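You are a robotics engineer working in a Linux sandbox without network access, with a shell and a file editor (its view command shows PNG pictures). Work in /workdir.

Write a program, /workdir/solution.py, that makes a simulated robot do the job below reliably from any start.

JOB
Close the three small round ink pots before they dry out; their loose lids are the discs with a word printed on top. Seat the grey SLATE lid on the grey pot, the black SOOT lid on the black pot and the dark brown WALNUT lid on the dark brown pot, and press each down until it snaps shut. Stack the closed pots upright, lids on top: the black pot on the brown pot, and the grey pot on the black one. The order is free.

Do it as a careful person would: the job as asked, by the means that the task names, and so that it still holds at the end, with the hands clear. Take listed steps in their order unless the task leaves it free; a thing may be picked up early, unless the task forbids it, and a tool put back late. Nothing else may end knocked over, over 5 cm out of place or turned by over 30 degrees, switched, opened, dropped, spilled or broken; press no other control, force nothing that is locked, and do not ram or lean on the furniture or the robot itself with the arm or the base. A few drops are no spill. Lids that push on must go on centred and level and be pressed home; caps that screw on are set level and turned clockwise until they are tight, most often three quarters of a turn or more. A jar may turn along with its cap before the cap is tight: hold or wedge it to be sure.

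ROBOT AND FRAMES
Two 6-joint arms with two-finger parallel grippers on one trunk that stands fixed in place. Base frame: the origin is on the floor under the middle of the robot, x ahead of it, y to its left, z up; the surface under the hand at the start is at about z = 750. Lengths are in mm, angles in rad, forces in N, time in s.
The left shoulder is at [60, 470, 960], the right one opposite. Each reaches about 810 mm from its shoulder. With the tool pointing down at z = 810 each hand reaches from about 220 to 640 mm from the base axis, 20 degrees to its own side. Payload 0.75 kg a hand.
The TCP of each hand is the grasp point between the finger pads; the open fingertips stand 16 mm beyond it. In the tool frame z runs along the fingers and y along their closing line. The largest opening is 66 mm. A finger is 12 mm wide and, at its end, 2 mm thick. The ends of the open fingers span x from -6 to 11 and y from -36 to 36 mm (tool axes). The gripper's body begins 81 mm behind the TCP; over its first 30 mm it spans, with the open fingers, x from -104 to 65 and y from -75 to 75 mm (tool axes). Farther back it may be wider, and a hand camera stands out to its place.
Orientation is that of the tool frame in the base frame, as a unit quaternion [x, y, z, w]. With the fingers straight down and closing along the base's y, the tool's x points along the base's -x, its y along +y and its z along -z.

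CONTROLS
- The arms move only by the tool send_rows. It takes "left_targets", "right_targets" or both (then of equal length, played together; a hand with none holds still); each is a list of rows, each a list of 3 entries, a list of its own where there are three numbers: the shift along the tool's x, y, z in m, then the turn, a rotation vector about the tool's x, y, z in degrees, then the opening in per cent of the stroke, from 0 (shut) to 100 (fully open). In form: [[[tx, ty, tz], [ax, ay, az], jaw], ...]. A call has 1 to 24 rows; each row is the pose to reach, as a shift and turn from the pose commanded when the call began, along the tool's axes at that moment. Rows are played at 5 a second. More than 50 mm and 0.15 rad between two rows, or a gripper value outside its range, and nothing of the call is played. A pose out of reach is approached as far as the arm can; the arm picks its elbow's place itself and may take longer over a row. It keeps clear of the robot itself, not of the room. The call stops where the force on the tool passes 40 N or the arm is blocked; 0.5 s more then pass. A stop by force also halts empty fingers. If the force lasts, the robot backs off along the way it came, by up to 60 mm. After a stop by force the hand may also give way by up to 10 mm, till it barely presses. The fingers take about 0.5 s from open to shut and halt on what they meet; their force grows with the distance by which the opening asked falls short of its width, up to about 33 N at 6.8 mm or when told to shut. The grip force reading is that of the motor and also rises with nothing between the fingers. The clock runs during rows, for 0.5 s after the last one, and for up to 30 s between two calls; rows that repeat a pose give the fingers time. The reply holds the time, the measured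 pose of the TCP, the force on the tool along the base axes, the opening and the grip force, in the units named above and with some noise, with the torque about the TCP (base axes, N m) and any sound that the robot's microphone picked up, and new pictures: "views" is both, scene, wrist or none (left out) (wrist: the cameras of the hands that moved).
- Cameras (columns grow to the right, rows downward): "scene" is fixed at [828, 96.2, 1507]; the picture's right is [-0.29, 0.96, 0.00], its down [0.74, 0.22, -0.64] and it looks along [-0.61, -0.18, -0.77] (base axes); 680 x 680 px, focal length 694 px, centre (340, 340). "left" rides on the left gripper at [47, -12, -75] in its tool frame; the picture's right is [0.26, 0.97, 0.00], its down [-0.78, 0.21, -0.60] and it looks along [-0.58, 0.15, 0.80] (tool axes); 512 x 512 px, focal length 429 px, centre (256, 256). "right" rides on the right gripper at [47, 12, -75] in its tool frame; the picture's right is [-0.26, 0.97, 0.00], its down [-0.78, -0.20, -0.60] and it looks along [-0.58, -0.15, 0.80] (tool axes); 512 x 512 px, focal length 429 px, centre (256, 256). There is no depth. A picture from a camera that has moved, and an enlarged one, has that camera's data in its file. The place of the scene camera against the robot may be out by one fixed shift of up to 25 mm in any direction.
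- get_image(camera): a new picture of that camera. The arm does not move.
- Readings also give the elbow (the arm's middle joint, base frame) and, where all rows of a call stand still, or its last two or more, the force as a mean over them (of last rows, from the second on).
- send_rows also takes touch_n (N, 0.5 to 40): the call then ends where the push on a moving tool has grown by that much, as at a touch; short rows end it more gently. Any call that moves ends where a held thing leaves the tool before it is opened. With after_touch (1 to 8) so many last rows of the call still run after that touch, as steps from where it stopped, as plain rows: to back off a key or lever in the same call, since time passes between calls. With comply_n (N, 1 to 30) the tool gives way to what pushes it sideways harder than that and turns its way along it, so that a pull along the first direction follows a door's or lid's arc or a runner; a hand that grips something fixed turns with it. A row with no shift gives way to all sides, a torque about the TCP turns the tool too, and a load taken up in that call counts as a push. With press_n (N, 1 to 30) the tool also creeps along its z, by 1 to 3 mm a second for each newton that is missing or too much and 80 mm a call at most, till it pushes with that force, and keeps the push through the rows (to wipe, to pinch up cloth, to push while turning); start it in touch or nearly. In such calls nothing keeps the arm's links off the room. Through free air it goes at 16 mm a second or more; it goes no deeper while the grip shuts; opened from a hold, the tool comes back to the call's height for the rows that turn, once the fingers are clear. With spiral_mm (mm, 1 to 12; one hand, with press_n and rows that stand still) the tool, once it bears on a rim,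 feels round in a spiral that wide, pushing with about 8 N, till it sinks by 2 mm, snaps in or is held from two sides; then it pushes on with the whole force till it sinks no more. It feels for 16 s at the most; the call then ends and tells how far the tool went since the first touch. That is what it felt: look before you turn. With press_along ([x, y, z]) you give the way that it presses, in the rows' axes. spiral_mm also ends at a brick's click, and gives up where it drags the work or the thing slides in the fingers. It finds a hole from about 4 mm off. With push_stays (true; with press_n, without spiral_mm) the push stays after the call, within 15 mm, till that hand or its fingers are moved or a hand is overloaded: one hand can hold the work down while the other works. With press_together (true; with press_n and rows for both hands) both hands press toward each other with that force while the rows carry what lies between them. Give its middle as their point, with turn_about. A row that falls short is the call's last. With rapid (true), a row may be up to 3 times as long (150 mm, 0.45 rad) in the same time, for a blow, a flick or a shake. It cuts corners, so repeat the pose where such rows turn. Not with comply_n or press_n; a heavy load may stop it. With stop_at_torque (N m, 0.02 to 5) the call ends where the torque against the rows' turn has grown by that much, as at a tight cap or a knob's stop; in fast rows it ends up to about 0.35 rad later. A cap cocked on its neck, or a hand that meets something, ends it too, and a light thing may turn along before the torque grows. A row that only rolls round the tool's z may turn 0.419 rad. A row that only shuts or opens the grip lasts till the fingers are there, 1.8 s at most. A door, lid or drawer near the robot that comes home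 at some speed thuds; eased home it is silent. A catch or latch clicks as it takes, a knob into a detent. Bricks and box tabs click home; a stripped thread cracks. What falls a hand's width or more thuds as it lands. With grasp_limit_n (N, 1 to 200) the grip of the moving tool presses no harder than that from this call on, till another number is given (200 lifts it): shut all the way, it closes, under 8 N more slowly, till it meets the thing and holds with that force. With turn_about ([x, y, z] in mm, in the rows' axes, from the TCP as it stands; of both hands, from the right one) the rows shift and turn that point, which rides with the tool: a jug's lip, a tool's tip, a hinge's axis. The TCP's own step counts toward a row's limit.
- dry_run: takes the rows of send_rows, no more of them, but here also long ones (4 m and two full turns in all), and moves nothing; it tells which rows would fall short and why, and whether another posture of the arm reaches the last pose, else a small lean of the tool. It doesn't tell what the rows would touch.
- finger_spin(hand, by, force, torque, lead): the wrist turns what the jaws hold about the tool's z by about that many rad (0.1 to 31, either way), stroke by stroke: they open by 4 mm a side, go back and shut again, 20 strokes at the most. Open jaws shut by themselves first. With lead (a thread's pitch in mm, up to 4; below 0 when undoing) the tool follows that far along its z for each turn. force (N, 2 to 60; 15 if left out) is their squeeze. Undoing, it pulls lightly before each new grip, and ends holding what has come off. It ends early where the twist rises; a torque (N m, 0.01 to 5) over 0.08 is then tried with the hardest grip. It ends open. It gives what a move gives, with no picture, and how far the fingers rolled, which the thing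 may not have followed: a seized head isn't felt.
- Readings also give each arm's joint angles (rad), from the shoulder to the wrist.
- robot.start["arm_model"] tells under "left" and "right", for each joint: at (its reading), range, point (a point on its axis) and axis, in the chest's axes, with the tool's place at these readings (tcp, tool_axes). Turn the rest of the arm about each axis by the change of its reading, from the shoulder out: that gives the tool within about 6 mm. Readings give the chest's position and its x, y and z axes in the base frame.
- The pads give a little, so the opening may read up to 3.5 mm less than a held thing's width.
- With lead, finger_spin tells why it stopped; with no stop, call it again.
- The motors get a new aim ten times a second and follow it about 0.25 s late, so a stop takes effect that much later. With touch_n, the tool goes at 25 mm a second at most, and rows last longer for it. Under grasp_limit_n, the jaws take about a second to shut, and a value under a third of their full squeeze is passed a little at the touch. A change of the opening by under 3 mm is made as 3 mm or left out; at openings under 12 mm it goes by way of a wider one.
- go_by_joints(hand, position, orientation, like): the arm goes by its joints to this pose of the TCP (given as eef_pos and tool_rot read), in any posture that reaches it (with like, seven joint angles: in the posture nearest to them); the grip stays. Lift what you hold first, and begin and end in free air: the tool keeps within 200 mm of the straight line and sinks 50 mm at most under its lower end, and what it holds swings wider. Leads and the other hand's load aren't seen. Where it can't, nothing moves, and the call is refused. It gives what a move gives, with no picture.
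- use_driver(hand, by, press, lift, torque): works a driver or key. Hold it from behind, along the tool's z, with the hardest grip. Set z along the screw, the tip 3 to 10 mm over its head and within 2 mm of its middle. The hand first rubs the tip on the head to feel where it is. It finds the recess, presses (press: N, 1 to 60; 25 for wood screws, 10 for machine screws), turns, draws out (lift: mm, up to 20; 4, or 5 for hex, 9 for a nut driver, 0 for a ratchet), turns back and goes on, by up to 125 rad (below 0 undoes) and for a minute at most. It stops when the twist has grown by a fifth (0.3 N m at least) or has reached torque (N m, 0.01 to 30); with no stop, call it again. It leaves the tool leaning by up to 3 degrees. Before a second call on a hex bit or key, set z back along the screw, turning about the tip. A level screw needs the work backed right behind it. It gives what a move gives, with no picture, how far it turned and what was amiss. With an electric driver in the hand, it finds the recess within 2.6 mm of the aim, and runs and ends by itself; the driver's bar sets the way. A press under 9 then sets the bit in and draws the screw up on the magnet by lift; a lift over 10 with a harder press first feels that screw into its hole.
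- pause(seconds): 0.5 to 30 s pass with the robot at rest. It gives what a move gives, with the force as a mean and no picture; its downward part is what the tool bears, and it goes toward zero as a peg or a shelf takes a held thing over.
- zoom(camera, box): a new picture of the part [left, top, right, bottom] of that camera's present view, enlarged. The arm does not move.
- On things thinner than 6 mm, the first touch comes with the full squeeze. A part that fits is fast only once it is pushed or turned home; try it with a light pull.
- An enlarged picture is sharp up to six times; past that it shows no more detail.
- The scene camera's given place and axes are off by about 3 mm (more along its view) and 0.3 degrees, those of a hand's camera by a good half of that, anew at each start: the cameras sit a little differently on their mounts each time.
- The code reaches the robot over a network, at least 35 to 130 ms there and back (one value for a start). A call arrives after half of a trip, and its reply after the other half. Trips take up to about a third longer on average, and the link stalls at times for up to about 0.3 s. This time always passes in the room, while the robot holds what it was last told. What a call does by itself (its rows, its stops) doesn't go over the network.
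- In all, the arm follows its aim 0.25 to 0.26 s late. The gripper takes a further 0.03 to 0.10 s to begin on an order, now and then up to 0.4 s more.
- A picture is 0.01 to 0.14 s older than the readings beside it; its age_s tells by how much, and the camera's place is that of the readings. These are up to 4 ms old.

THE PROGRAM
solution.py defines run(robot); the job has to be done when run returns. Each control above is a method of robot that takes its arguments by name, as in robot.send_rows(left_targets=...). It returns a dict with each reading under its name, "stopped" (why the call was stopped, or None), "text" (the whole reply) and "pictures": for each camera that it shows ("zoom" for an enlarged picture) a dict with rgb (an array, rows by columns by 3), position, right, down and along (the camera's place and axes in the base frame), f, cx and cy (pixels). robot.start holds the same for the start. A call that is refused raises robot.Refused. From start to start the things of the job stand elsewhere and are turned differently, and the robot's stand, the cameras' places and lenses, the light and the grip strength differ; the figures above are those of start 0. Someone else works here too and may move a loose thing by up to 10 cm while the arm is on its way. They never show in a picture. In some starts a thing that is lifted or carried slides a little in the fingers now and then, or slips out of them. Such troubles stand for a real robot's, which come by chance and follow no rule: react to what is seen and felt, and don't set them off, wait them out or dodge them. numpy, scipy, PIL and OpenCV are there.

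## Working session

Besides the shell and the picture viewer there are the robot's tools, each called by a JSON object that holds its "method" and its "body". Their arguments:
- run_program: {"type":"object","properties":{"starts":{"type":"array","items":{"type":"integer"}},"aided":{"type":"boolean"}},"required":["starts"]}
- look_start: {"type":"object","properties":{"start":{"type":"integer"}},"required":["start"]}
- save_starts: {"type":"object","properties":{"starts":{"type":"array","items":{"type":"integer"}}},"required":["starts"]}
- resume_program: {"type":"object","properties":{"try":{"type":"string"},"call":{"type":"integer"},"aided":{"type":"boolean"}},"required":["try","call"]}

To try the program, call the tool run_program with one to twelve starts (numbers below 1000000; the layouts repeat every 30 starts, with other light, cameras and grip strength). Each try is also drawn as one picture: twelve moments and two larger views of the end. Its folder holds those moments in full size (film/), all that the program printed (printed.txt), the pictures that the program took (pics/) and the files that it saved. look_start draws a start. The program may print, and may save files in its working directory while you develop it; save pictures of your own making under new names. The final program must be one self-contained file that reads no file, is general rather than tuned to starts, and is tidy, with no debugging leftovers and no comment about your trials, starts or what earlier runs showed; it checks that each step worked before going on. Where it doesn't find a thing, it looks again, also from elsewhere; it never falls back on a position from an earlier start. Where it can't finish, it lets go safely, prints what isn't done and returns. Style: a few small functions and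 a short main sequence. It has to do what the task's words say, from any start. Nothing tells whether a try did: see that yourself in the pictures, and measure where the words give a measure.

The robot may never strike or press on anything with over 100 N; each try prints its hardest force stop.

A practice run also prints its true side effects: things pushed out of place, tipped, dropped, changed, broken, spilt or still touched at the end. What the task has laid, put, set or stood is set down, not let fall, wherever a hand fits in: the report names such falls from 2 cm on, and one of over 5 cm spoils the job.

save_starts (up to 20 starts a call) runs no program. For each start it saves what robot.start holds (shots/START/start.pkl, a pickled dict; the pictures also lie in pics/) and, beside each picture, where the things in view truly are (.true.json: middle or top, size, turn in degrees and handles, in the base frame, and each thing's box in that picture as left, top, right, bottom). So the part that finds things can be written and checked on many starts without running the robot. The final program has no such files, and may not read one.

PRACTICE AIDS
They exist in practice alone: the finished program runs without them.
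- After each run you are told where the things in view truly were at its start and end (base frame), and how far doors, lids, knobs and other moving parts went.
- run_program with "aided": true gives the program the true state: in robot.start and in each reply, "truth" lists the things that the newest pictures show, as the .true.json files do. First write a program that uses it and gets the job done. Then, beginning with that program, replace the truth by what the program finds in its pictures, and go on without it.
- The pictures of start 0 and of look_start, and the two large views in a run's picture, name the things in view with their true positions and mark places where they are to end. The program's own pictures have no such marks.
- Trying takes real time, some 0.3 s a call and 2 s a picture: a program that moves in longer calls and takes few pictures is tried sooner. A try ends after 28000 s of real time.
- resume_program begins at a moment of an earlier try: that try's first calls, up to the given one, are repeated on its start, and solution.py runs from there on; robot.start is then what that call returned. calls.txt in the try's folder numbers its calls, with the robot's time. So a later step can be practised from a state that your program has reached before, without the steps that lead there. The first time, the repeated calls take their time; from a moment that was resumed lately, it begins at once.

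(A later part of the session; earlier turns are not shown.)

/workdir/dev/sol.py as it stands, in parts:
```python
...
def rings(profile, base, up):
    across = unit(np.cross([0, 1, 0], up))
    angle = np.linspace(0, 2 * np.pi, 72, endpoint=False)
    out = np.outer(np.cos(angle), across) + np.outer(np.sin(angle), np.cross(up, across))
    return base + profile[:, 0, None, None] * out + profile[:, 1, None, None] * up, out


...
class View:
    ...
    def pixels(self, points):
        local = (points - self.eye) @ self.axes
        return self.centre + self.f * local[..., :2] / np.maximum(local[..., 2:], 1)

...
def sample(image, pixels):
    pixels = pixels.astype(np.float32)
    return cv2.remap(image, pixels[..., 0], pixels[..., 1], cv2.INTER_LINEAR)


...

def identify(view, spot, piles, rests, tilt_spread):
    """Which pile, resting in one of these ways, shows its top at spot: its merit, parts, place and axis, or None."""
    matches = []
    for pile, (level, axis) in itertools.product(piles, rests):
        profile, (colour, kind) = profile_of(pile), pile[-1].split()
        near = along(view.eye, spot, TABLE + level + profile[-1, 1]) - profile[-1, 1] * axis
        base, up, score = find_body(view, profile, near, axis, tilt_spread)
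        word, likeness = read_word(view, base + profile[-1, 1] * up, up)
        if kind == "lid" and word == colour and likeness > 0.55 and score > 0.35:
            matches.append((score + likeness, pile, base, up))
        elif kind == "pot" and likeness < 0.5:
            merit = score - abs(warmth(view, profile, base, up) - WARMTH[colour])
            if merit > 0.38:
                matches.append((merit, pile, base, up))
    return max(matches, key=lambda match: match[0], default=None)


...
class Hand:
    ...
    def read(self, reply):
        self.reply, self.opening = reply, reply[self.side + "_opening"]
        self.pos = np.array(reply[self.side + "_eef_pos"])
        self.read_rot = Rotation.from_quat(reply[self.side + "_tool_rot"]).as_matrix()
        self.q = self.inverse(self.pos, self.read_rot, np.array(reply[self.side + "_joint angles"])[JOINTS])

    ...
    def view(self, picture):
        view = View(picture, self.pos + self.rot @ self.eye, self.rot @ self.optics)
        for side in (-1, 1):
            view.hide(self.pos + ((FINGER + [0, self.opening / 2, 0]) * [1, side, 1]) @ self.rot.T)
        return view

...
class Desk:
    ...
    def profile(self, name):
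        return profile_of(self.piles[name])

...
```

```bash
cd /workdir && sed -n 430,900p dev/sol.py
```

```text
    def press_shut(self, lids):
        """Pushes straight down, harder each time, until so many lids are shut; tells whether they are."""
        rest, give = self.inverse(*self.command, self.q), -self.forward(self.q)[2][2] / STIFFNESS
        for newtons in (12, 18, 26):
            if self.ear.shut < lids and self.load:
                self.check_load()
            if self.ear.shut >= lids or self.load and self.load_tilt() > 0.17:
                break
            self.send([rest + share * newtons * give for share in (0.3, 0.6, 0.8, 1, 1, 1, 1, 1, 1, 1, 0.5, 0)])
        return self.ear.shut >= lids

    def find_camera(self, picture):
        """Puts the camera where it has to be for the open fingertips to look as they do."""
        ends = FINGER_EDGES + [0, self.opening / 2, 0]
        ends[:, :, 1] *= np.repeat([-self.sign, self.sign], 3)[:, None]
        points = np.linspace(ends[:, 0], ends[:, 1], 10).reshape(-1, 3)
        edges, eye = (points, np.tile(unit(ends[:, 1] - ends[:, 0]), (10, 1)), np.ones(60)), self.eye
        for width, tries in ((25, 1500), (4, 0), (4, 0)):
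            shift, score = align(View(picture, eye, self.optics), edges, width, lambda _, moves: moves,
                                 np.eye(3) / 9, np.zeros(3), tries)
            eye = eye - shift
        if score > 0.5:
            self.eye = eye

    def view(self, picture):
        view = View(picture, self.pos + self.rot @ self.eye, self.rot @ self.optics)
        for side in (-1, 1):
            view.hide(self.pos + ((FINGER + [0, self.opening / 2, 0]) * [1, side, 1]) @ self.rot.T)
        return view

    def look(self):
        return self.view(self.robot.get_image(camera=self.side)["pictures"][self.side])

    def close_up(self, point, radius=36):
        local = ((point - self.pos) @ self.rot - self.eye) @ self.optics
        half = np.clip(429 * radius * np.linalg.norm(local) / local[2] ** 2, 43, 256)
        middle = np.clip(256 + 429 * local[:2] / local[2], half, 512 - half)
        box = np.rint(np.r_[middle - half, middle + half]).astype(int).tolist()
        return self.view(self.robot.zoom(camera=self.side, box=box)["pictures"]["zoom"])

    def overlook(self, point, height):
        """Goes to where the point shows midway between the fingertips."""
        for lean in np.arange(0, 0.8, 0.02):
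            rot = tool_frame(self.bearing(point) if height == NEAR else -0.26 * self.sign, lean)
            ray = rot @ (TIP - self.eye)
            pos = point + ray * height / ray[2] - rot @ TIP
            if self.stretch(pos, rot) < REACH:
                break
        self.travel(pos, rot)

    def level(self, seen, axis=UP):
        """Learns the tool's skew from how a known axis is seen; returns what that does to places just seen."""
        fix, pos = turn(np.cross(seen, axis)), self.pos
        self.skew, self.skew_spread = self.read_rot.T @ fix @ self.rot, 0.02
        return lambda point: pos + fix @ (point - pos)

    def sight(self, profile, base, axis=UP, rough=False):
        """The exact place of a thing that should stand at base."""
        view = self.close_up(base + profile[[0, -1], 1].mean() * UP, 36 + 10 * rough)
        if rough:
            base, seen, score = find_body(view, profile, base, axis, self.skew_spread)
        else:
            base, seen, score = fit_body(view, profile, base, axis, 3, self.skew_spread)
        if score < 0.36:
            raise Trouble("it is not where it was")
        return self.level(seen, axis)(base)

    def holds(self):
        return self.opening > 2 * self.load[0][0, 0] - 7

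    def check_load(self):
        """Sees how the held thing sits in the fingers; returns the view with that thing masked."""
        if not self.holds():
            raise Trouble("nothing is in the fingers")
        profile, base, up = self.load
        view = self.close_up(self.load_place() - 3 * UP, 42)
        base, up, score = fit_body(view, profile, self.load_place(), self.rot @ up, 4, 0.1)
        if score < 0.4:
            raise Trouble("it has slid in the fingers")
        self.load = profile, (base - self.pos) @ self.rot, up @ self.rot
        view.hide(rings(profile, base, up)[0].reshape(-1, 3))
        return view

    def load_pose(self, base, rot):
        """The pose near rot that holds the load level with its foot at base."""
        rot = turn(np.cross(rot @ self.load[2], UP)) @ rot
        return base - rot @ self.load[1], rot

    def load_place(self):
        return self.pos + self.rot @ self.load[1]

    def load_tilt(self):
        return apart(self.rot @ self.load[2], 0)

    def seat(self, top, rot, slack, closing):
        """Lowers the load to a hair over a point, and presses it shut if it is a lid; tells whether that worked."""
        shut = self.ear.shut
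        for gap in (12, 7, 4, 2, 1, 0.5):
            self.lower(*self.load_pose(top + self.slope(top, gap), rot))
            if self.ear.shut != shut:
                return True
            self.check_load()
            miss = self.load_place() - top
            if miss[2] < 2.5 + 20 * self.load_tilt():
                break
        if apart(miss, 0) > slack or miss[2] > 6 or self.load_tilt() > 0.07:
            return False
        if closing:
            self.lower(*self.load_pose(top - 3 * UP, rot), free=False)
        return self.press_shut(shut + closing)

    def sink(self):
        self.move(self.load_pose(np.r_[self.load_place()[:2], TABLE], self.rot), pace=5, free=False)

    def release(self):
        self.load = None
        self.grip(JAW)
        self.move((self.pos + 35 * UP, self.rot), pace=12)


def grasp_pose(base, profile, rot, axis=UP):
    """The pose with the fingertips at the lower edge of a pile's lid."""
    sine, tilt = -rot[2, 0], turn(np.cross(UP, axis))
    height = max(profile[-1, 1] - LID_HEIGHT - 1, 1) + (5 - 3 * sine) * sine + 4 * apart(axis, 0)
    return base + tilt @ (height * UP - rot @ (TIP + [3 * sine, 0, 0])), tilt @ rot


# The job

class Desk:
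    """What stands where. A pile is a list of parts from the bottom up and goes by the name of its top part."""

    def __init__(self, robot):
        self.ear = Ear()
        self.hands = {side: Hand(robot, self.ear, side) for side in ("left", "right")}
        self.piles = {f"{colour} {kind}": [f"{colour} {kind}"] for colour in POT_SIZE for kind in ("lid", "pot")}
        self.places, self.axes, self.others, self.ground = {}, {}, [], []
        self.taken, self.vain_searches = None, 0

    def profile(self, name):
        return profile_of(self.piles[name])

    def use(self, side):
        self.hands["left" if side == "right" else "right"].park()
        return self.hands[side]

    def nearest(self, name):
        return self.use(min(self.hands, key=lambda side: apart(self.hands[side].shoulder, self.places[name])))

    def recognise(self, hand, spot, found):
        """What stands at a spot; a lid that has gone missing may also lie on or lean against another thing."""
        view = hand.close_up(spot, 44)
        missing = [pile for name, pile in self.piles.items()
                   if self.taken and name.endswith("lid") and name not in self.places | found]
        return identify(view, spot, self.piles.values(), [(0, UP)], hand.skew_spread) \
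            or identify(view, spot, missing, FALLEN, 0.15)

    def scan(self, hand, point, height):
        """Looks at the table round a point and notes all that it can name there."""
        middle, span = np.r_[point[:2], TABLE], 110 if height == NEAR else 300
        hand.overlook(middle, height)
        view, tallest = hand.look(), max(self.profile(name)[-1, 1] for name in self.piles)
        tops = [(votes, foot + h * UP) for h in {10, tallest - 2} for votes, foot in round_spots(view, middle, span, h)]
        self.others = [other for other in self.others if apart(other, point) > 60]
        tried, found = [], {}
        for votes, top in [(0.6, point)] * (height == NEAR) + sorted(tops, key=lambda top: -top[0]):
            spot = along(view.eye, top, TABLE + 10)
            if votes > 0.58 and len(tried) < 12 and all(apart(spot, other) > room for other, room in tried):
                match = self.recognise(hand, spot, found)
                if match is None:
                    tried.append((spot, 20))
                    self.others += [spot] * bool(votes > 0.7)
                else:
                    name = match[1][-1]
                    tried.append((along(view.eye, match[2] + self.profile(name)[-1, 1] * UP, TABLE + 10), 36))
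                    found[name] = max(match, found.get(name, (0,)), key=lambda match: match[0])
        self.note(hand, found)

    def note(self, hand, found):
        upright = {name: axis for name, (*_, axis) in found.items() if apart(axis, 0) < 0.03 + 2.5 * hand.skew_spread}
        correct = hand.level(unit(np.median(list(upright.values()), axis=0))) if upright else np.copy
        for name, (*_, base, axis) in found.items():
            self.places[name], self.axes[name] = correct(base), UP if name in upright else axis
            self.others = [other for other in self.others if apart(other, base) > 36]

    def find(self, *names):
        for side, x, y in LOOKOUTS:
            if not all(name in self.places for name in names):
                self.scan(self.use(side), np.array([x, y, TABLE]), FAR)
        for name in names:
            if name not in self.places:
                self.vain_searches += 1
                raise Trouble(f"the {name} is nowhere to be seen")

    def inspect(self, hand, name):
        """Makes sure from close by that a pile is about where it was, and whole."""
        old, pile = self.places.pop(name), self.piles[name]
        self.scan(hand, old + self.profile(name)[-1, 1] * UP, NEAR)
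        if name not in self.places or apart(self.places[name], old) > 45:
            self.scan(hand, old, FAR)
            if name in self.places or len(pile) < 3:
                raise Trouble(f"the {name} is not where it was")
        if len(pile) > 1 and (name not in self.places or self.places[name][2] < TABLE - 6):
            cut = -2 if len(pile) > 2 else -1
            self.piles.update({name: pile[cut:], pile[cut - 1]: pile[:cut]})
            self.places.update({name: old, pile[cut - 1]: old})
            raise Trouble(f"the {name} has come off")
        self.ground.append(self.places[name])

    def obstacles(self, *but):
        piles = [(*place[:2], TABLE + self.profile(name)[-1, 1]) for name, place in self.places.items() if name not in but]
        return np.array(piles + [(*other[:2], TABLE + 20) for other in self.others] + [(0, 0, 0)])

    def posture(self, hand, profile, bases, obstacles):
        """The cost of the best way to hold a pile at all these places with one lean, and the tool's frames."""
        edge = np.linspace(FINGER[[1, 2]], FINGER[[5, 4]], 8).reshape(-1, 3) + [0, JAW / 2, 0]
        hull, plans = np.vstack([edge, edge * [1, -1, 1], PALM]), []

        def rate(base, lean, swing):
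            pos, rot = grasp_pose(base, profile, tool_frame(hand.bearing(base) + swing, lean))
            points = (pos + hull @ rot.T)[:, None]
            gap = np.maximum(apart(points, obstacles) - 22, points[..., 2] - obstacles[:, 2]).min()
            stretch = hand.stretch(pos, rot)
            wrist_bend = 0.65 + 0.002 * (stretch - 445) - lean
            return (max(stretch - REACH, 0) / 5) ** 2 + (max(12 - gap, 0) / 5) ** 2 + (max(0.3 - wrist_bend, 0) / 0.15) ** 2 \
                + 0.5 * swing ** 2, rot

        for lean in np.arange(0, 0.8, 0.04):
            best = [min((rate(base, lean, swing) for swing in np.arange(-1.4, 1.41, 0.175)), key=lambda r: r[0])
                    for base in bases]
            plans.append(((lean / 0.3) ** 2 + sum(cost for cost, _ in best), [rot for _, rot in best]))
        return min(plans, key=lambda plan: plan[0])

    def free_spot(self, name, cost):
        """A place between those where things have stood that is well clear of all other things."""
        corners = self.ground + list(self.places.values())
        spots = np.vstack([np.linspace(a, b, 9) for a, b in itertools.combinations_with_replacement(corners, 2)])
        room = apart(spots[:, None], self.obstacles(name)).min(1)
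        return np.r_[spots[np.argmin(cost(spots) + 8 * np.maximum(80 - room, 0)), :2], TABLE]

    def hover(self, hand, name, rot):
        """Takes the open fingers over a pile and measures its place from there."""
        profile, axis = self.profile(name), self.axes[name]
        pos, rot = grasp_pose(self.places[name], profile, rot, axis)
        hand.travel(pos + hand.slope(pos, 30), rot)
        self.places[name] = hand.sight(profile, self.places[name], axis, rough=True)

    def pick(self, hand, name, rot):
        hand.jaw = JAW / 0.66
        self.hover(hand, name, rot)
        profile, base, axis = self.profile(name), self.places[name], self.axes[name]
        for gap in (14, 8, 3, 0, 0):
            pos, facing = grasp_pose(base, profile, rot, axis)
            hand.lower(pos + hand.slope(base, gap), facing)
            base = hand.sight(profile, base, axis)
            if hand.pos[2] < grasp_pose(base, profile, rot, axis)[0][2] + 0.7:
                break
        hand.load = profile, (base - hand.pos) @ hand.rot * [1, 0, 1], axis @ hand.rot
        self.taken, shut = (hand, name, base), self.ear.shut
        hand.grip(0)
        if self.ear.shut < shut:
            hand.release()
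            raise Trouble(f"the {name} has popped open in the fingers")
        hand.move((hand.pos + max(TABLE + CARRY - base[2], 12) * UP, facing), pace=10)
        hand.check_load()

    def carry(self, hand, name, goal, rot):
        """Carries the load in short legs, low over the table and higher only where a pile is in the way."""
        obstacles = self.obstacles(name)
        for place, facing in between((hand.load_place(), hand.rot), (goal, rot), 40, 0.4)[:-1]:
            over = obstacles[:, 2] + 11 - np.maximum(apart(obstacles, place) - 90, 0)
            hand.move(hand.load_pose(np.r_[place[:2], max(TABLE + CARRY, over.max())], facing), pace=14)
            if not hand.holds():
                raise Trouble("nothing is in the fingers")
        hand.move(hand.load_pose(goal, rot), pace=10)

    def set_down(self, hand, name, spot, rot=None):
        if rot is None:
            rot = self.posture(hand, self.profile(name), [spot], self.obstacles(name))[1][0]
        spot = np.r_[spot[:2], min(self.taken[2][2], TABLE + 2)]
        self.carry(hand, name, spot + CARRY * UP, rot)
        for gap in (20, 10, 4, 1):
            hand.lower(*hand.load_pose(spot + gap * UP, rot))
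            if hand.load_place()[2] > spot[2] + gap + 7:
                self.others.append(spot)
                raise Trouble("something stands in the way")
        self.places[name] = hand.load_place()
        hand.release()

    def sight_under(self, hand, name, target, rot):
        """Carries the load to where the target's near side shows under it; tells whether the target is there."""
        profile, base, ahead = self.profile(target), self.places[target], -unit(rot[:, 0] * [1, 1, 0])
        for shift in (0, 9):
            self.carry(hand, name, base + profile[-1, 1] * UP + hand.slope(base, 18) + shift * ahead, rot)
            seen, _, score = fit_body(hand.check_load(), profile, base, UP, (1.5, 1.5, 0.7), 0.005)
            if score > 0.33:
                self.places[target] = seen
                return True
        return False

    def join(self, name, target):
        self.piles[name] = self.piles.pop(target) + self.piles[name]
        self.places[name] = self.places.pop(target)

    def set_down_shut(self, hand, lid, pot, rot):
        """Sets down a pot that has come along with its lid, which shows that the lid is fast."""
        self.join(lid, pot)
        profile, (_, base, up) = self.profile(lid), hand.load
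        hand.load = profile, base - (profile[-1, 1] - LID_HEIGHT) * up, up
        self.set_down(hand, lid, self.places[lid], rot)

    def put_on(self, hand, name, target, rot):
        """Seats the load on the target, and lifts it for a new try where that does not work."""
        closing = target.endswith("pot")
        for tries, slack in enumerate((2, 2.5, 3, 3, 4)):
            if not self.sight_under(hand, name, target, rot):
                if closing and tries:
                    return self.set_down_shut(hand, name, target, rot)
                raise Trouble(f"the {target} is not where it was")
            if hand.seat(self.places[target] + self.profile(target)[-1, 1] * UP, rot, slack, closing):
                self.join(name, target)
                hand.release()
                self.places[name] = hand.sight(self.profile(name), self.places[name], rough=True)
                return
        raise Trouble(f"the {name} does not go on")

    def move_aside(self, hand, name, cost):
        """Moves a pile to the free spot of least cost."""
        self.scan(hand, self.free_spot(name, cost), NEAR)
        self.inspect(hand, name)
        spot = self.free_spot(name, cost)
        self.pick(hand, name, self.posture(hand, self.profile(name), [self.places[name], spot], self.obstacles(name))[1][0])
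        self.set_down(hand, name, spot)

    def transfer(self, name, target):
        """Puts a pile on the target, or on a spot that both hands reach where one hand alone cannot do it."""
        self.find(name, target)

        def plan(hand):
            goal = self.places[target] + self.profile(target)[-1, 1] * UP
            return self.posture(hand, self.profile(name), [self.places[name], goal], self.obstacles(name, target))

        def reach(spots):
            return np.max([apart(spots, hand.shoulder) for hand in self.hands.values()], axis=0)

        cost, side = min((plan(hand)[0], side) for side, hand in self.hands.items())
        for part in (name, target):
            movable = "walnut pot" not in self.piles[part]
            if cost > 4 and movable and reach(self.places[part]) > reach(self.free_spot(part, reach)) + 20:
                return self.move_aside(self.nearest(part), part, reach)
        hand = self.use(side)
        self.inspect(hand, name)
        if self.places[name][2] > TABLE + 7 or self.axes[name] is not UP:
            if target.endswith("lid") and self.axes[name] is UP and apart(self.places[name], self.places[target]) < 7:
                return self.join(name, target)
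            return self.move_aside(hand, name, lambda spots: apart(spots, self.places[name]))
        self.inspect(hand, target)
        frames = plan(hand)[1]
        self.hover(hand, target, frames[1])
        skew = hand.skew
        self.pick(hand, name, frames[0])
        hand.skew = skew
        self.put_on(hand, name, target, frames[1])

    def free_hands(self):
        """Puts back what a hand still holds after a step that failed, or notes where it was lost."""
        if self.taken and self.taken[0].load:
            hand, name, origin = self.taken
            self.places[name] = np.r_[hand.load_place()[:2], TABLE]
            if not hand.holds():
                return hand.release()
            hand.move((hand.pos + np.clip(TABLE + CARRY - hand.load_place()[2], 10, 30) * UP, hand.rot), pace=8, free=False)
            self.set_down(hand, name, self.free_spot(name, lambda spots: apart(spots, origin)))

    def press_on(self, hand, name, lids):
        """Presses on the middle of a pile with the shut fingertips."""
        self.inspect(hand, name)
        rot = self.posture(hand, self.profile(name), [self.places[name]], self.obstacles(name))[1][0]
        self.hover(hand, name, rot)
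        top = self.places[name] + self.profile(name)[-1, 1] * UP
        hand.grip(0)
        for gap in (12, 7, 3, -2):
            hand.lower(top + hand.slope(top, gap) - rot @ TIP, rot, free=gap > 5)
        hand.press_shut(lids)
        hand.move((hand.pos + 25 * UP, rot), pace=8)

    def mend(self):
        """Presses the closed pots again, the one last handled first, while a lid is loose by the sound of it."""
        lids = len(POT_SIZE) - sum(name.endswith("pot") for name in self.piles)
        closed = [name for name, pile in self.piles.items() if len(pile) > 1]
        for name in 2 * sorted(closed, key=lambda name: name != self.taken[1]):
            if self.ear.shut < lids:
                self.find(name)
                self.press_on(self.nearest(name), name, lids)
        if self.ear.shut < lids:
            print("A lid may be loose: it was pressed, but not heard to snap.")
        self.ear.shut = lids

    def steps_left(self):
        return [(name, target) for name, target in STEPS if target in self.piles]

    def work(self):
        """Does the next step; returns True once there is none and the finished stack has been seen."""
        self.free_hands()
        self.mend()
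        if self.steps_left():
            self.transfer(*self.steps_left()[0])
            return False
        self.find("slate lid")
        self.inspect(self.nearest("slate lid"), "slate lid")
        return True


def attempt(robot, action):
    try:
        return action()
    except (Trouble, robot.Refused) as trouble:
        print("Trouble:", trouble)


def run(robot):
    desk = Desk(robot)
    done = any(attempt(robot, desk.work) for _ in range(ATTEMPTS) if desk.vain_searches < 3)
    for _ in range(3):
        attempt(robot, desk.free_hands)
    for hand in desk.hands.values():
        for action in [hand.sink, hand.release, hand.park] if hand.load else [hand.park]:
            attempt(robot, action)
    for name, target in desk.steps_left():
        print(f"Not done: the {name} is not on the {target}.")
    print("The pots are closed and stacked." if done else "The finished stack was not seen.")
```

```bash
cd /workdir && cat dev/ed.py && python3 - <<'E'
import re
p='dev/sol.py'
s=open(p).read()
def rep(a,b):
    global s
    assert s.count(a)==1,(a,s.count(a))
    s=s.replace(a,b)
rep('''def identify(view, spot''','''def plain_top(view, profile, base, up):
    """Whether the top of a body is evenly bright, as that of an open pot is."""
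    points = rings(profile[-1] * np.c_[np.linspace(0.2, 0.85, 8), np.ones(8)], base, up)[0]
    return sample(view.tones, view.pixels(points))[..., 0].std() < 0.06


def identify(view, spot''')
rep('''            if merit > 0.38:
''','''            if merit > (0.27 if plain_top(view, profile, base, up) else 0.38):
''')
rep("if score < 0.36:","if score < 0.3:")
rep("if score > 0.33:","if score > 0.29:")
open(p,'w').write(s)
E
cat dev/faults.json; cat dev/su.py; cat dev/wrap.py
```

```text
P='/workdir/dev/sol.py'
s=open(P).read()
def rep(a,b,n=1):
    global s
    assert s.count(a)==n,(a,s.count(a)); s=s.replace(a,b)
def block(a,b,new):
    global s
    i=s.index(a); j=s.index(b,i) if b else len(s); s=s[:i]+new+s[j:]
def save(): open(P,'w').write(s)
{}
import sys,re,glob,numpy as np
for d in sorted(glob.glob('runs/%s_*'%sys.argv[1]),key=lambda d:int(d.split('start')[1])):
    try: L=open(d+'/log.txt').read().split('\n')
    except FileNotFoundError: print(d,'no log'); continue
    snaps=[]; n=0
    for l in L:
        if 'PUT_ON' in l: n=0
        if 'heard: snap' in l: snaps.append(n+1)
        if '  press' in l: n+=1
    F=max(np.linalg.norm(np.array(m.split(),float)) for m in re.findall(r'F \[([^\]]*)\]','\n'.join(L)))
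    print('==',d[5:],L[-2].strip(),'snaps',snaps,'maxF %.0f'%F,'|',open(d+'/printed.txt').read().strip().split('\n')[-1][:80])
    for l in [l for l in L if any(k in l for k in("TROUBLE","MOVED","FAULT","_SHUT","PRESS_ON")) or ('TEXT' in l and "['heard: snap'] None" not in l)][:14]: print('  ',l[:170])
"""Development wrapper: logs what sol.py does."""
import numpy as np, cv2, pickle, functools, traceback, time
import sol
np.set_printoptions(precision=1, suppress=True, linewidth=220)
LOG=[]; IMS=[]; DATA=[]; ST={'truth':{},'clock':0,'pic':None,'calls':0,'ctx':[]}
def fmt(x):
    if isinstance(x,(float,np.floating)): return '%.2f'%x
    return str(x)
def note(*a): LOG.append('%6.1f #%d '%(ST['clock'],ST['calls'])+' '.join(map(fmt,a)))
def T(name):
    c,k=name.split(); t=ST['truth'].get(c+' ink pot'+(' lid' if k=='lid' else ''))
    return t and (t['centre'][:2],t['foot_top_z'],t['tilt'])
def draw(v,items,label,size=200):
    rgb=v.rgb.astype(float); im=(255*(rgb/max(120,np.percentile(rgb,99))).clip(0,1)**.6).astype(np.uint8).copy()
    cs,_=cv2.findContours(v.free.copy(),cv2.RETR_LIST,cv2.CHAIN_APPROX_SIMPLE); cv2.drawContours(im,cs,-1,(0,120,255),1)
    for prof,b,u in items:
        P,_,w=sol.visible_edges(prof,b,u,v.eye)
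        for q,ww in zip(v.pixels(P),w): cv2.circle(im,tuple(np.rint(np.clip(q,-2000,2000)*8).astype(int)),12,(0,255,0) if ww==1 else (255,0,255),-1,cv2.LINE_AA,3)
    cv2.putText(im,label,(6,500),0,1,(255,255,0),2)
    return im
import json
FAULTS=[]
def fault(r,k,kw,out):
    if k!='send_rows': return out
    for F in FAULTS:
        if F.get('done') or list(ST.get('names',[]))!=F.get('step'): continue
        if F['kind']=='deaf' and 'snap' in out['text']:
            F['done']=1; out['text']=out['text'].replace('snap','xxxx'); note('FAULT deaf')
        if F['kind'] in('ram','fakepop') and F['ctx'] in ST['ctx']:
            F['n']-=1
            if F['n']<=0:
                F['done']=1; key=list(kw)[0]; note('FAULT',F['kind'])
                if F['kind']=='ram':
                    d=F['d']; out=r.send_rows(**{key:[[[d[0]/1e3,d[1]/1e3,d[2]/1e3],[d[3],0,0],0]]*4+[[[0,0,0],[0,0,0],0]]*3})
                else: out['text']+='\nheard: pop'
        if F['kind']=='slip' and F['ctx'] in ST['ctx']:
            F['n']-=1
            if F['n']<=0:
                F['done']=1; key=list(kw)[0]; note('FAULT slip')
                out=r.send_rows(**{key:[[[0,0,0],[0,0,0],80]]*4+[[[0,0,0],[0,0,0],0]]*4})
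    return out
class Proxy:
    def __init__(s,r): s.r=r; s.start=r.start; s.Refused=r.Refused
    def __getattr__(s,k):
        f=getattr(s.r,k)
        def g(**kw):
            out=f(**kw); out=fault(s.r,k,kw,out); ST['calls']+=1; ST['clock']=out.get('clock',ST['clock'])
            for t in out.get('truth',[]):
                o=ST['truth'].get(t['name']); ST['truth'][t['name']]=t
                held=any(c in ST['ctx'] for c in('pick','put_on','set_down'))
                if o and 'ink pot' in t['name'] and np.linalg.norm(np.subtract(t['centre'][:2],o['centre'][:2]))>8 and not(held and t['name'].split()[0]==ST['names'][0].split()[0]): note('MOVED',t['name'],o['centre'],t['centre'])
            if k not in('zoom','get_image'):
                ex=[l for l in out['text'].split('\n') if not l.startswith(('left','right','chest','clock','stops so'))]
                if ex or out['stopped']: note('TEXT',ex,out['stopped'])
            return out
        return g
def patch(o,n,after=None,before=None):
    f=getattr(o,n)
    @functools.wraps(f)
    def g(*a,**k):
        if before: before(*a,**k)
        ST['ctx'].append(n)
        try: r=f(*a,**k)
        except sol.Trouble as e:
            if not hasattr(e,'logged'): e.logged=1; note('TROUBLE in',n,':',e)
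            raise
        finally: ST['ctx'].pop()
        if after: after(r,*a,**k)
        return r
    setattr(o,n,g)
def keep(s,picture,*a): s.rgb=picture['rgb']; s.picture=picture; s.call=ST['calls']
patch(sol.View,'__init__',before=keep)
def on_fit(r,v,prof,b,u,*a):
    if 'identify' in ST['ctx']: return
    note('   fit',ST['ctx'][-1] if ST['ctx'] else '','h%.0f'%prof[-1,1],r[0],'d',r[0]-b,'tilt',np.degrees(r[1][:2]),'score',r[2])
    save(v,[(prof,r[0],r[1])],'%s %.2f'%(ST['ctx'][-1][:7],r[2]),dict(kind=ST['ctx'][-1],prof=prof,b0=b,u0=u,fit=r))
def save(v,items,label,d):
    cv2.imwrite('f%03d_%s.jpg'%(v.call,d['kind'][:5]),draw(v,items,'#%d '%v.call+label)[:,:,::-1])
    DATA.append(dict(d,call=v.call,pic={k:(cv2.imencode('.png',x)[1] if k=='rgb' else x) for k,x in v.picture.items()},eye=v.eye,axes=v.axes,free=cv2.imencode('.png',v.free)[1]))
patch(sol,'fit_body',on_fit)
def on_id(r,v,near,piles,*a):
    if not len(piles): return
    note('   id',near,*(['none'] if r is None else [r[1],r[2],np.degrees(r[3][:2]),'merit',r[0],T(r[1][-1])]))
    save(v,[] if r is None else [(sol.profile_of(r[1]),r[2],r[3])],'none' if r is None else '%s %.2f'%(r[1][-1],r[0]),dict(kind='id',near=near,piles=[list(p) for p in piles],match=r,args=a))
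patch(sol,'identify',on_id)
H,D=sol.Hand,sol.Desk
patch(H,'move',lambda r,h,*g,**k:note('  move',h.side,g[-1][0],'err',h.pos-g[-1][0],'q5 %.2f'%h.q[4],'F',np.array(h.reply[h.side+'_ft_force']).round(),'open',h.opening,*[T(n) for n in ST.get('names',[]) if 'put_on' in ST['ctx']]))
patch(D,'transfer',before=lambda d,*a:ST.update(names=a))
patch(H,'lower',lambda r,h,p,R,**k:note('  lower',h.side,p,'err',h.pos-p,'rot',np.degrees(sol.rotvec(h.rot@R.T)),'F',np.array(h.reply[h.side+'_ft_force']).round(),*[T(n) for n in ST.get('names',[]) if 'put_on' in ST['ctx']]))
patch(H,'press_shut')
patch(H,'send',lambda r,h,*a,**k:note('  press',h.load_place() if h.load else h.pos,'F',np.array(h.reply[h.side+'_ft_force']).round(),*[T(n) for n in ST.get('names',[])]) if ST['ctx'][-1:]==['press_shut'] else 0)
patch(H,'grip',lambda r,h,w:note('  grip',w,h.opening,h.reply[h.side+'_finger_force']))
patch(H,'check_load',lambda r,h:note('   load',h.load[1],np.degrees(h.load[2][:2]),'open',h.opening))
patch(D,'posture',lambda r,d,h,p,b,o:note(' posture',h.side,'cost',r[0],'lean',np.degrees(np.arcsin(-r[1][0][2,0])),'swing',np.degrees([np.arctan2(-R[1,0],-R[0,0])-h.bearing(x) for R,x in zip(r[1],b)]).round(),'rho',np.array([sol.apart(x,h.shoulder) for x in b]).round()))
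for n in('scan','inspect','hover','pick','carry','set_down','sight_under','put_on','transfer','find','move_aside','free_hands','set_down_shut','press_on'):
    if hasattr(D,n): patch(D,n,before=lambda d,*a,n=n,**k:note('='*(n=='transfer')*5+n.upper(),*[getattr(x,'side',x) for x in a if np.ndim(x)<2 and not callable(x)]))
patch(H,'sight'); patch(H,'seat')
JL=[]
_send=H.send
def send(h,path,settle=2):
    q0,c0=h.q,h.inverse(*h.command,h.q)
    try: _send(h,path,settle)
    finally: JL.append(dict(side=h.side,ctx=list(ST['ctx']),call=ST['calls'],q0=q0,c0=c0,path=np.array(path),lead=h.lead.copy(),q=h.q,J=h.forward(h.q)[2],play=h.play.copy(),F=h.reply[h.side+'_ft_force']))
H.send=send
def experiment(robot):
    d=sol.Desk(robot)
    for _ in range(8):
        if len(d.steps_left())>2: sol.attempt(robot,d.work)
    for k,depth in enumerate((0,3,5,7,9,5,7,3)):
        for name in ('slate lid','soot lid'):
            def one():
                d.mend(); d.find(name); ST['names']=(name,name.replace('lid','pot'))
                hand=d.nearest(name); d.inspect(hand,name); prof=d.profile(name)
                rot=d.posture(hand,prof,[d.places[name]],d.obstacles(name))[1][0]
                d.hover(hand,name,rot); base=d.places[name]; dd=min(depth,prof[-1,1]-10.5)
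                for gap in (14,8,3,0,0):
                    pos,f=sol.grasp_pose(base,prof,rot); hand.lower(pos+hand.slope(base,gap)-dd*sol.UP,f); base=hand.sight(prof,base)
                    if hand.pos[2]<sol.grasp_pose(base,prof,rot)[0][2]+0.7-dd: break
                err=hand.pos-sol.grasp_pose(base,prof,rot)[0]; s0=d.ear.shut; d.taken=hand,name,base
                hand.grip(0); note('EXP',name,hand.side,'err',err@hand.rot*[1,1,-1],'tilt',np.degrees(sol.rotvec(hand.rot@rot.T))@hand.rot,'open',hand.opening,'F',hand.reply[hand.side+'_finger_force'],'POP' if d.ear.shut<s0 else '')
                hand.release()
                if k in(1,4) and d.ear.shut==s0: d.press_on(hand,name,s0+1)
            sol.attempt(robot,one)
def main(robot):
    t0=time.process_time()
    import os
    FAULTS[:]=json.load(open('/workdir/dev/faults.json')).get(os.path.basename(os.getcwd()).split('start')[-1],[]); note('cwd',os.getcwd(),len(FAULTS))
    try: (experiment if FAULTS and FAULTS[0]['kind']=='exp' else sol.run)(Proxy(robot))
    finally:
        note('END cpu',time.process_time()-t0)
        open('log.txt','w').write('\n'.join(LOG)+'\n'); pickle.dump(DATA,open('data.pkl','wb')); pickle.dump(JL,open('joints.pkl','wb'))
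```

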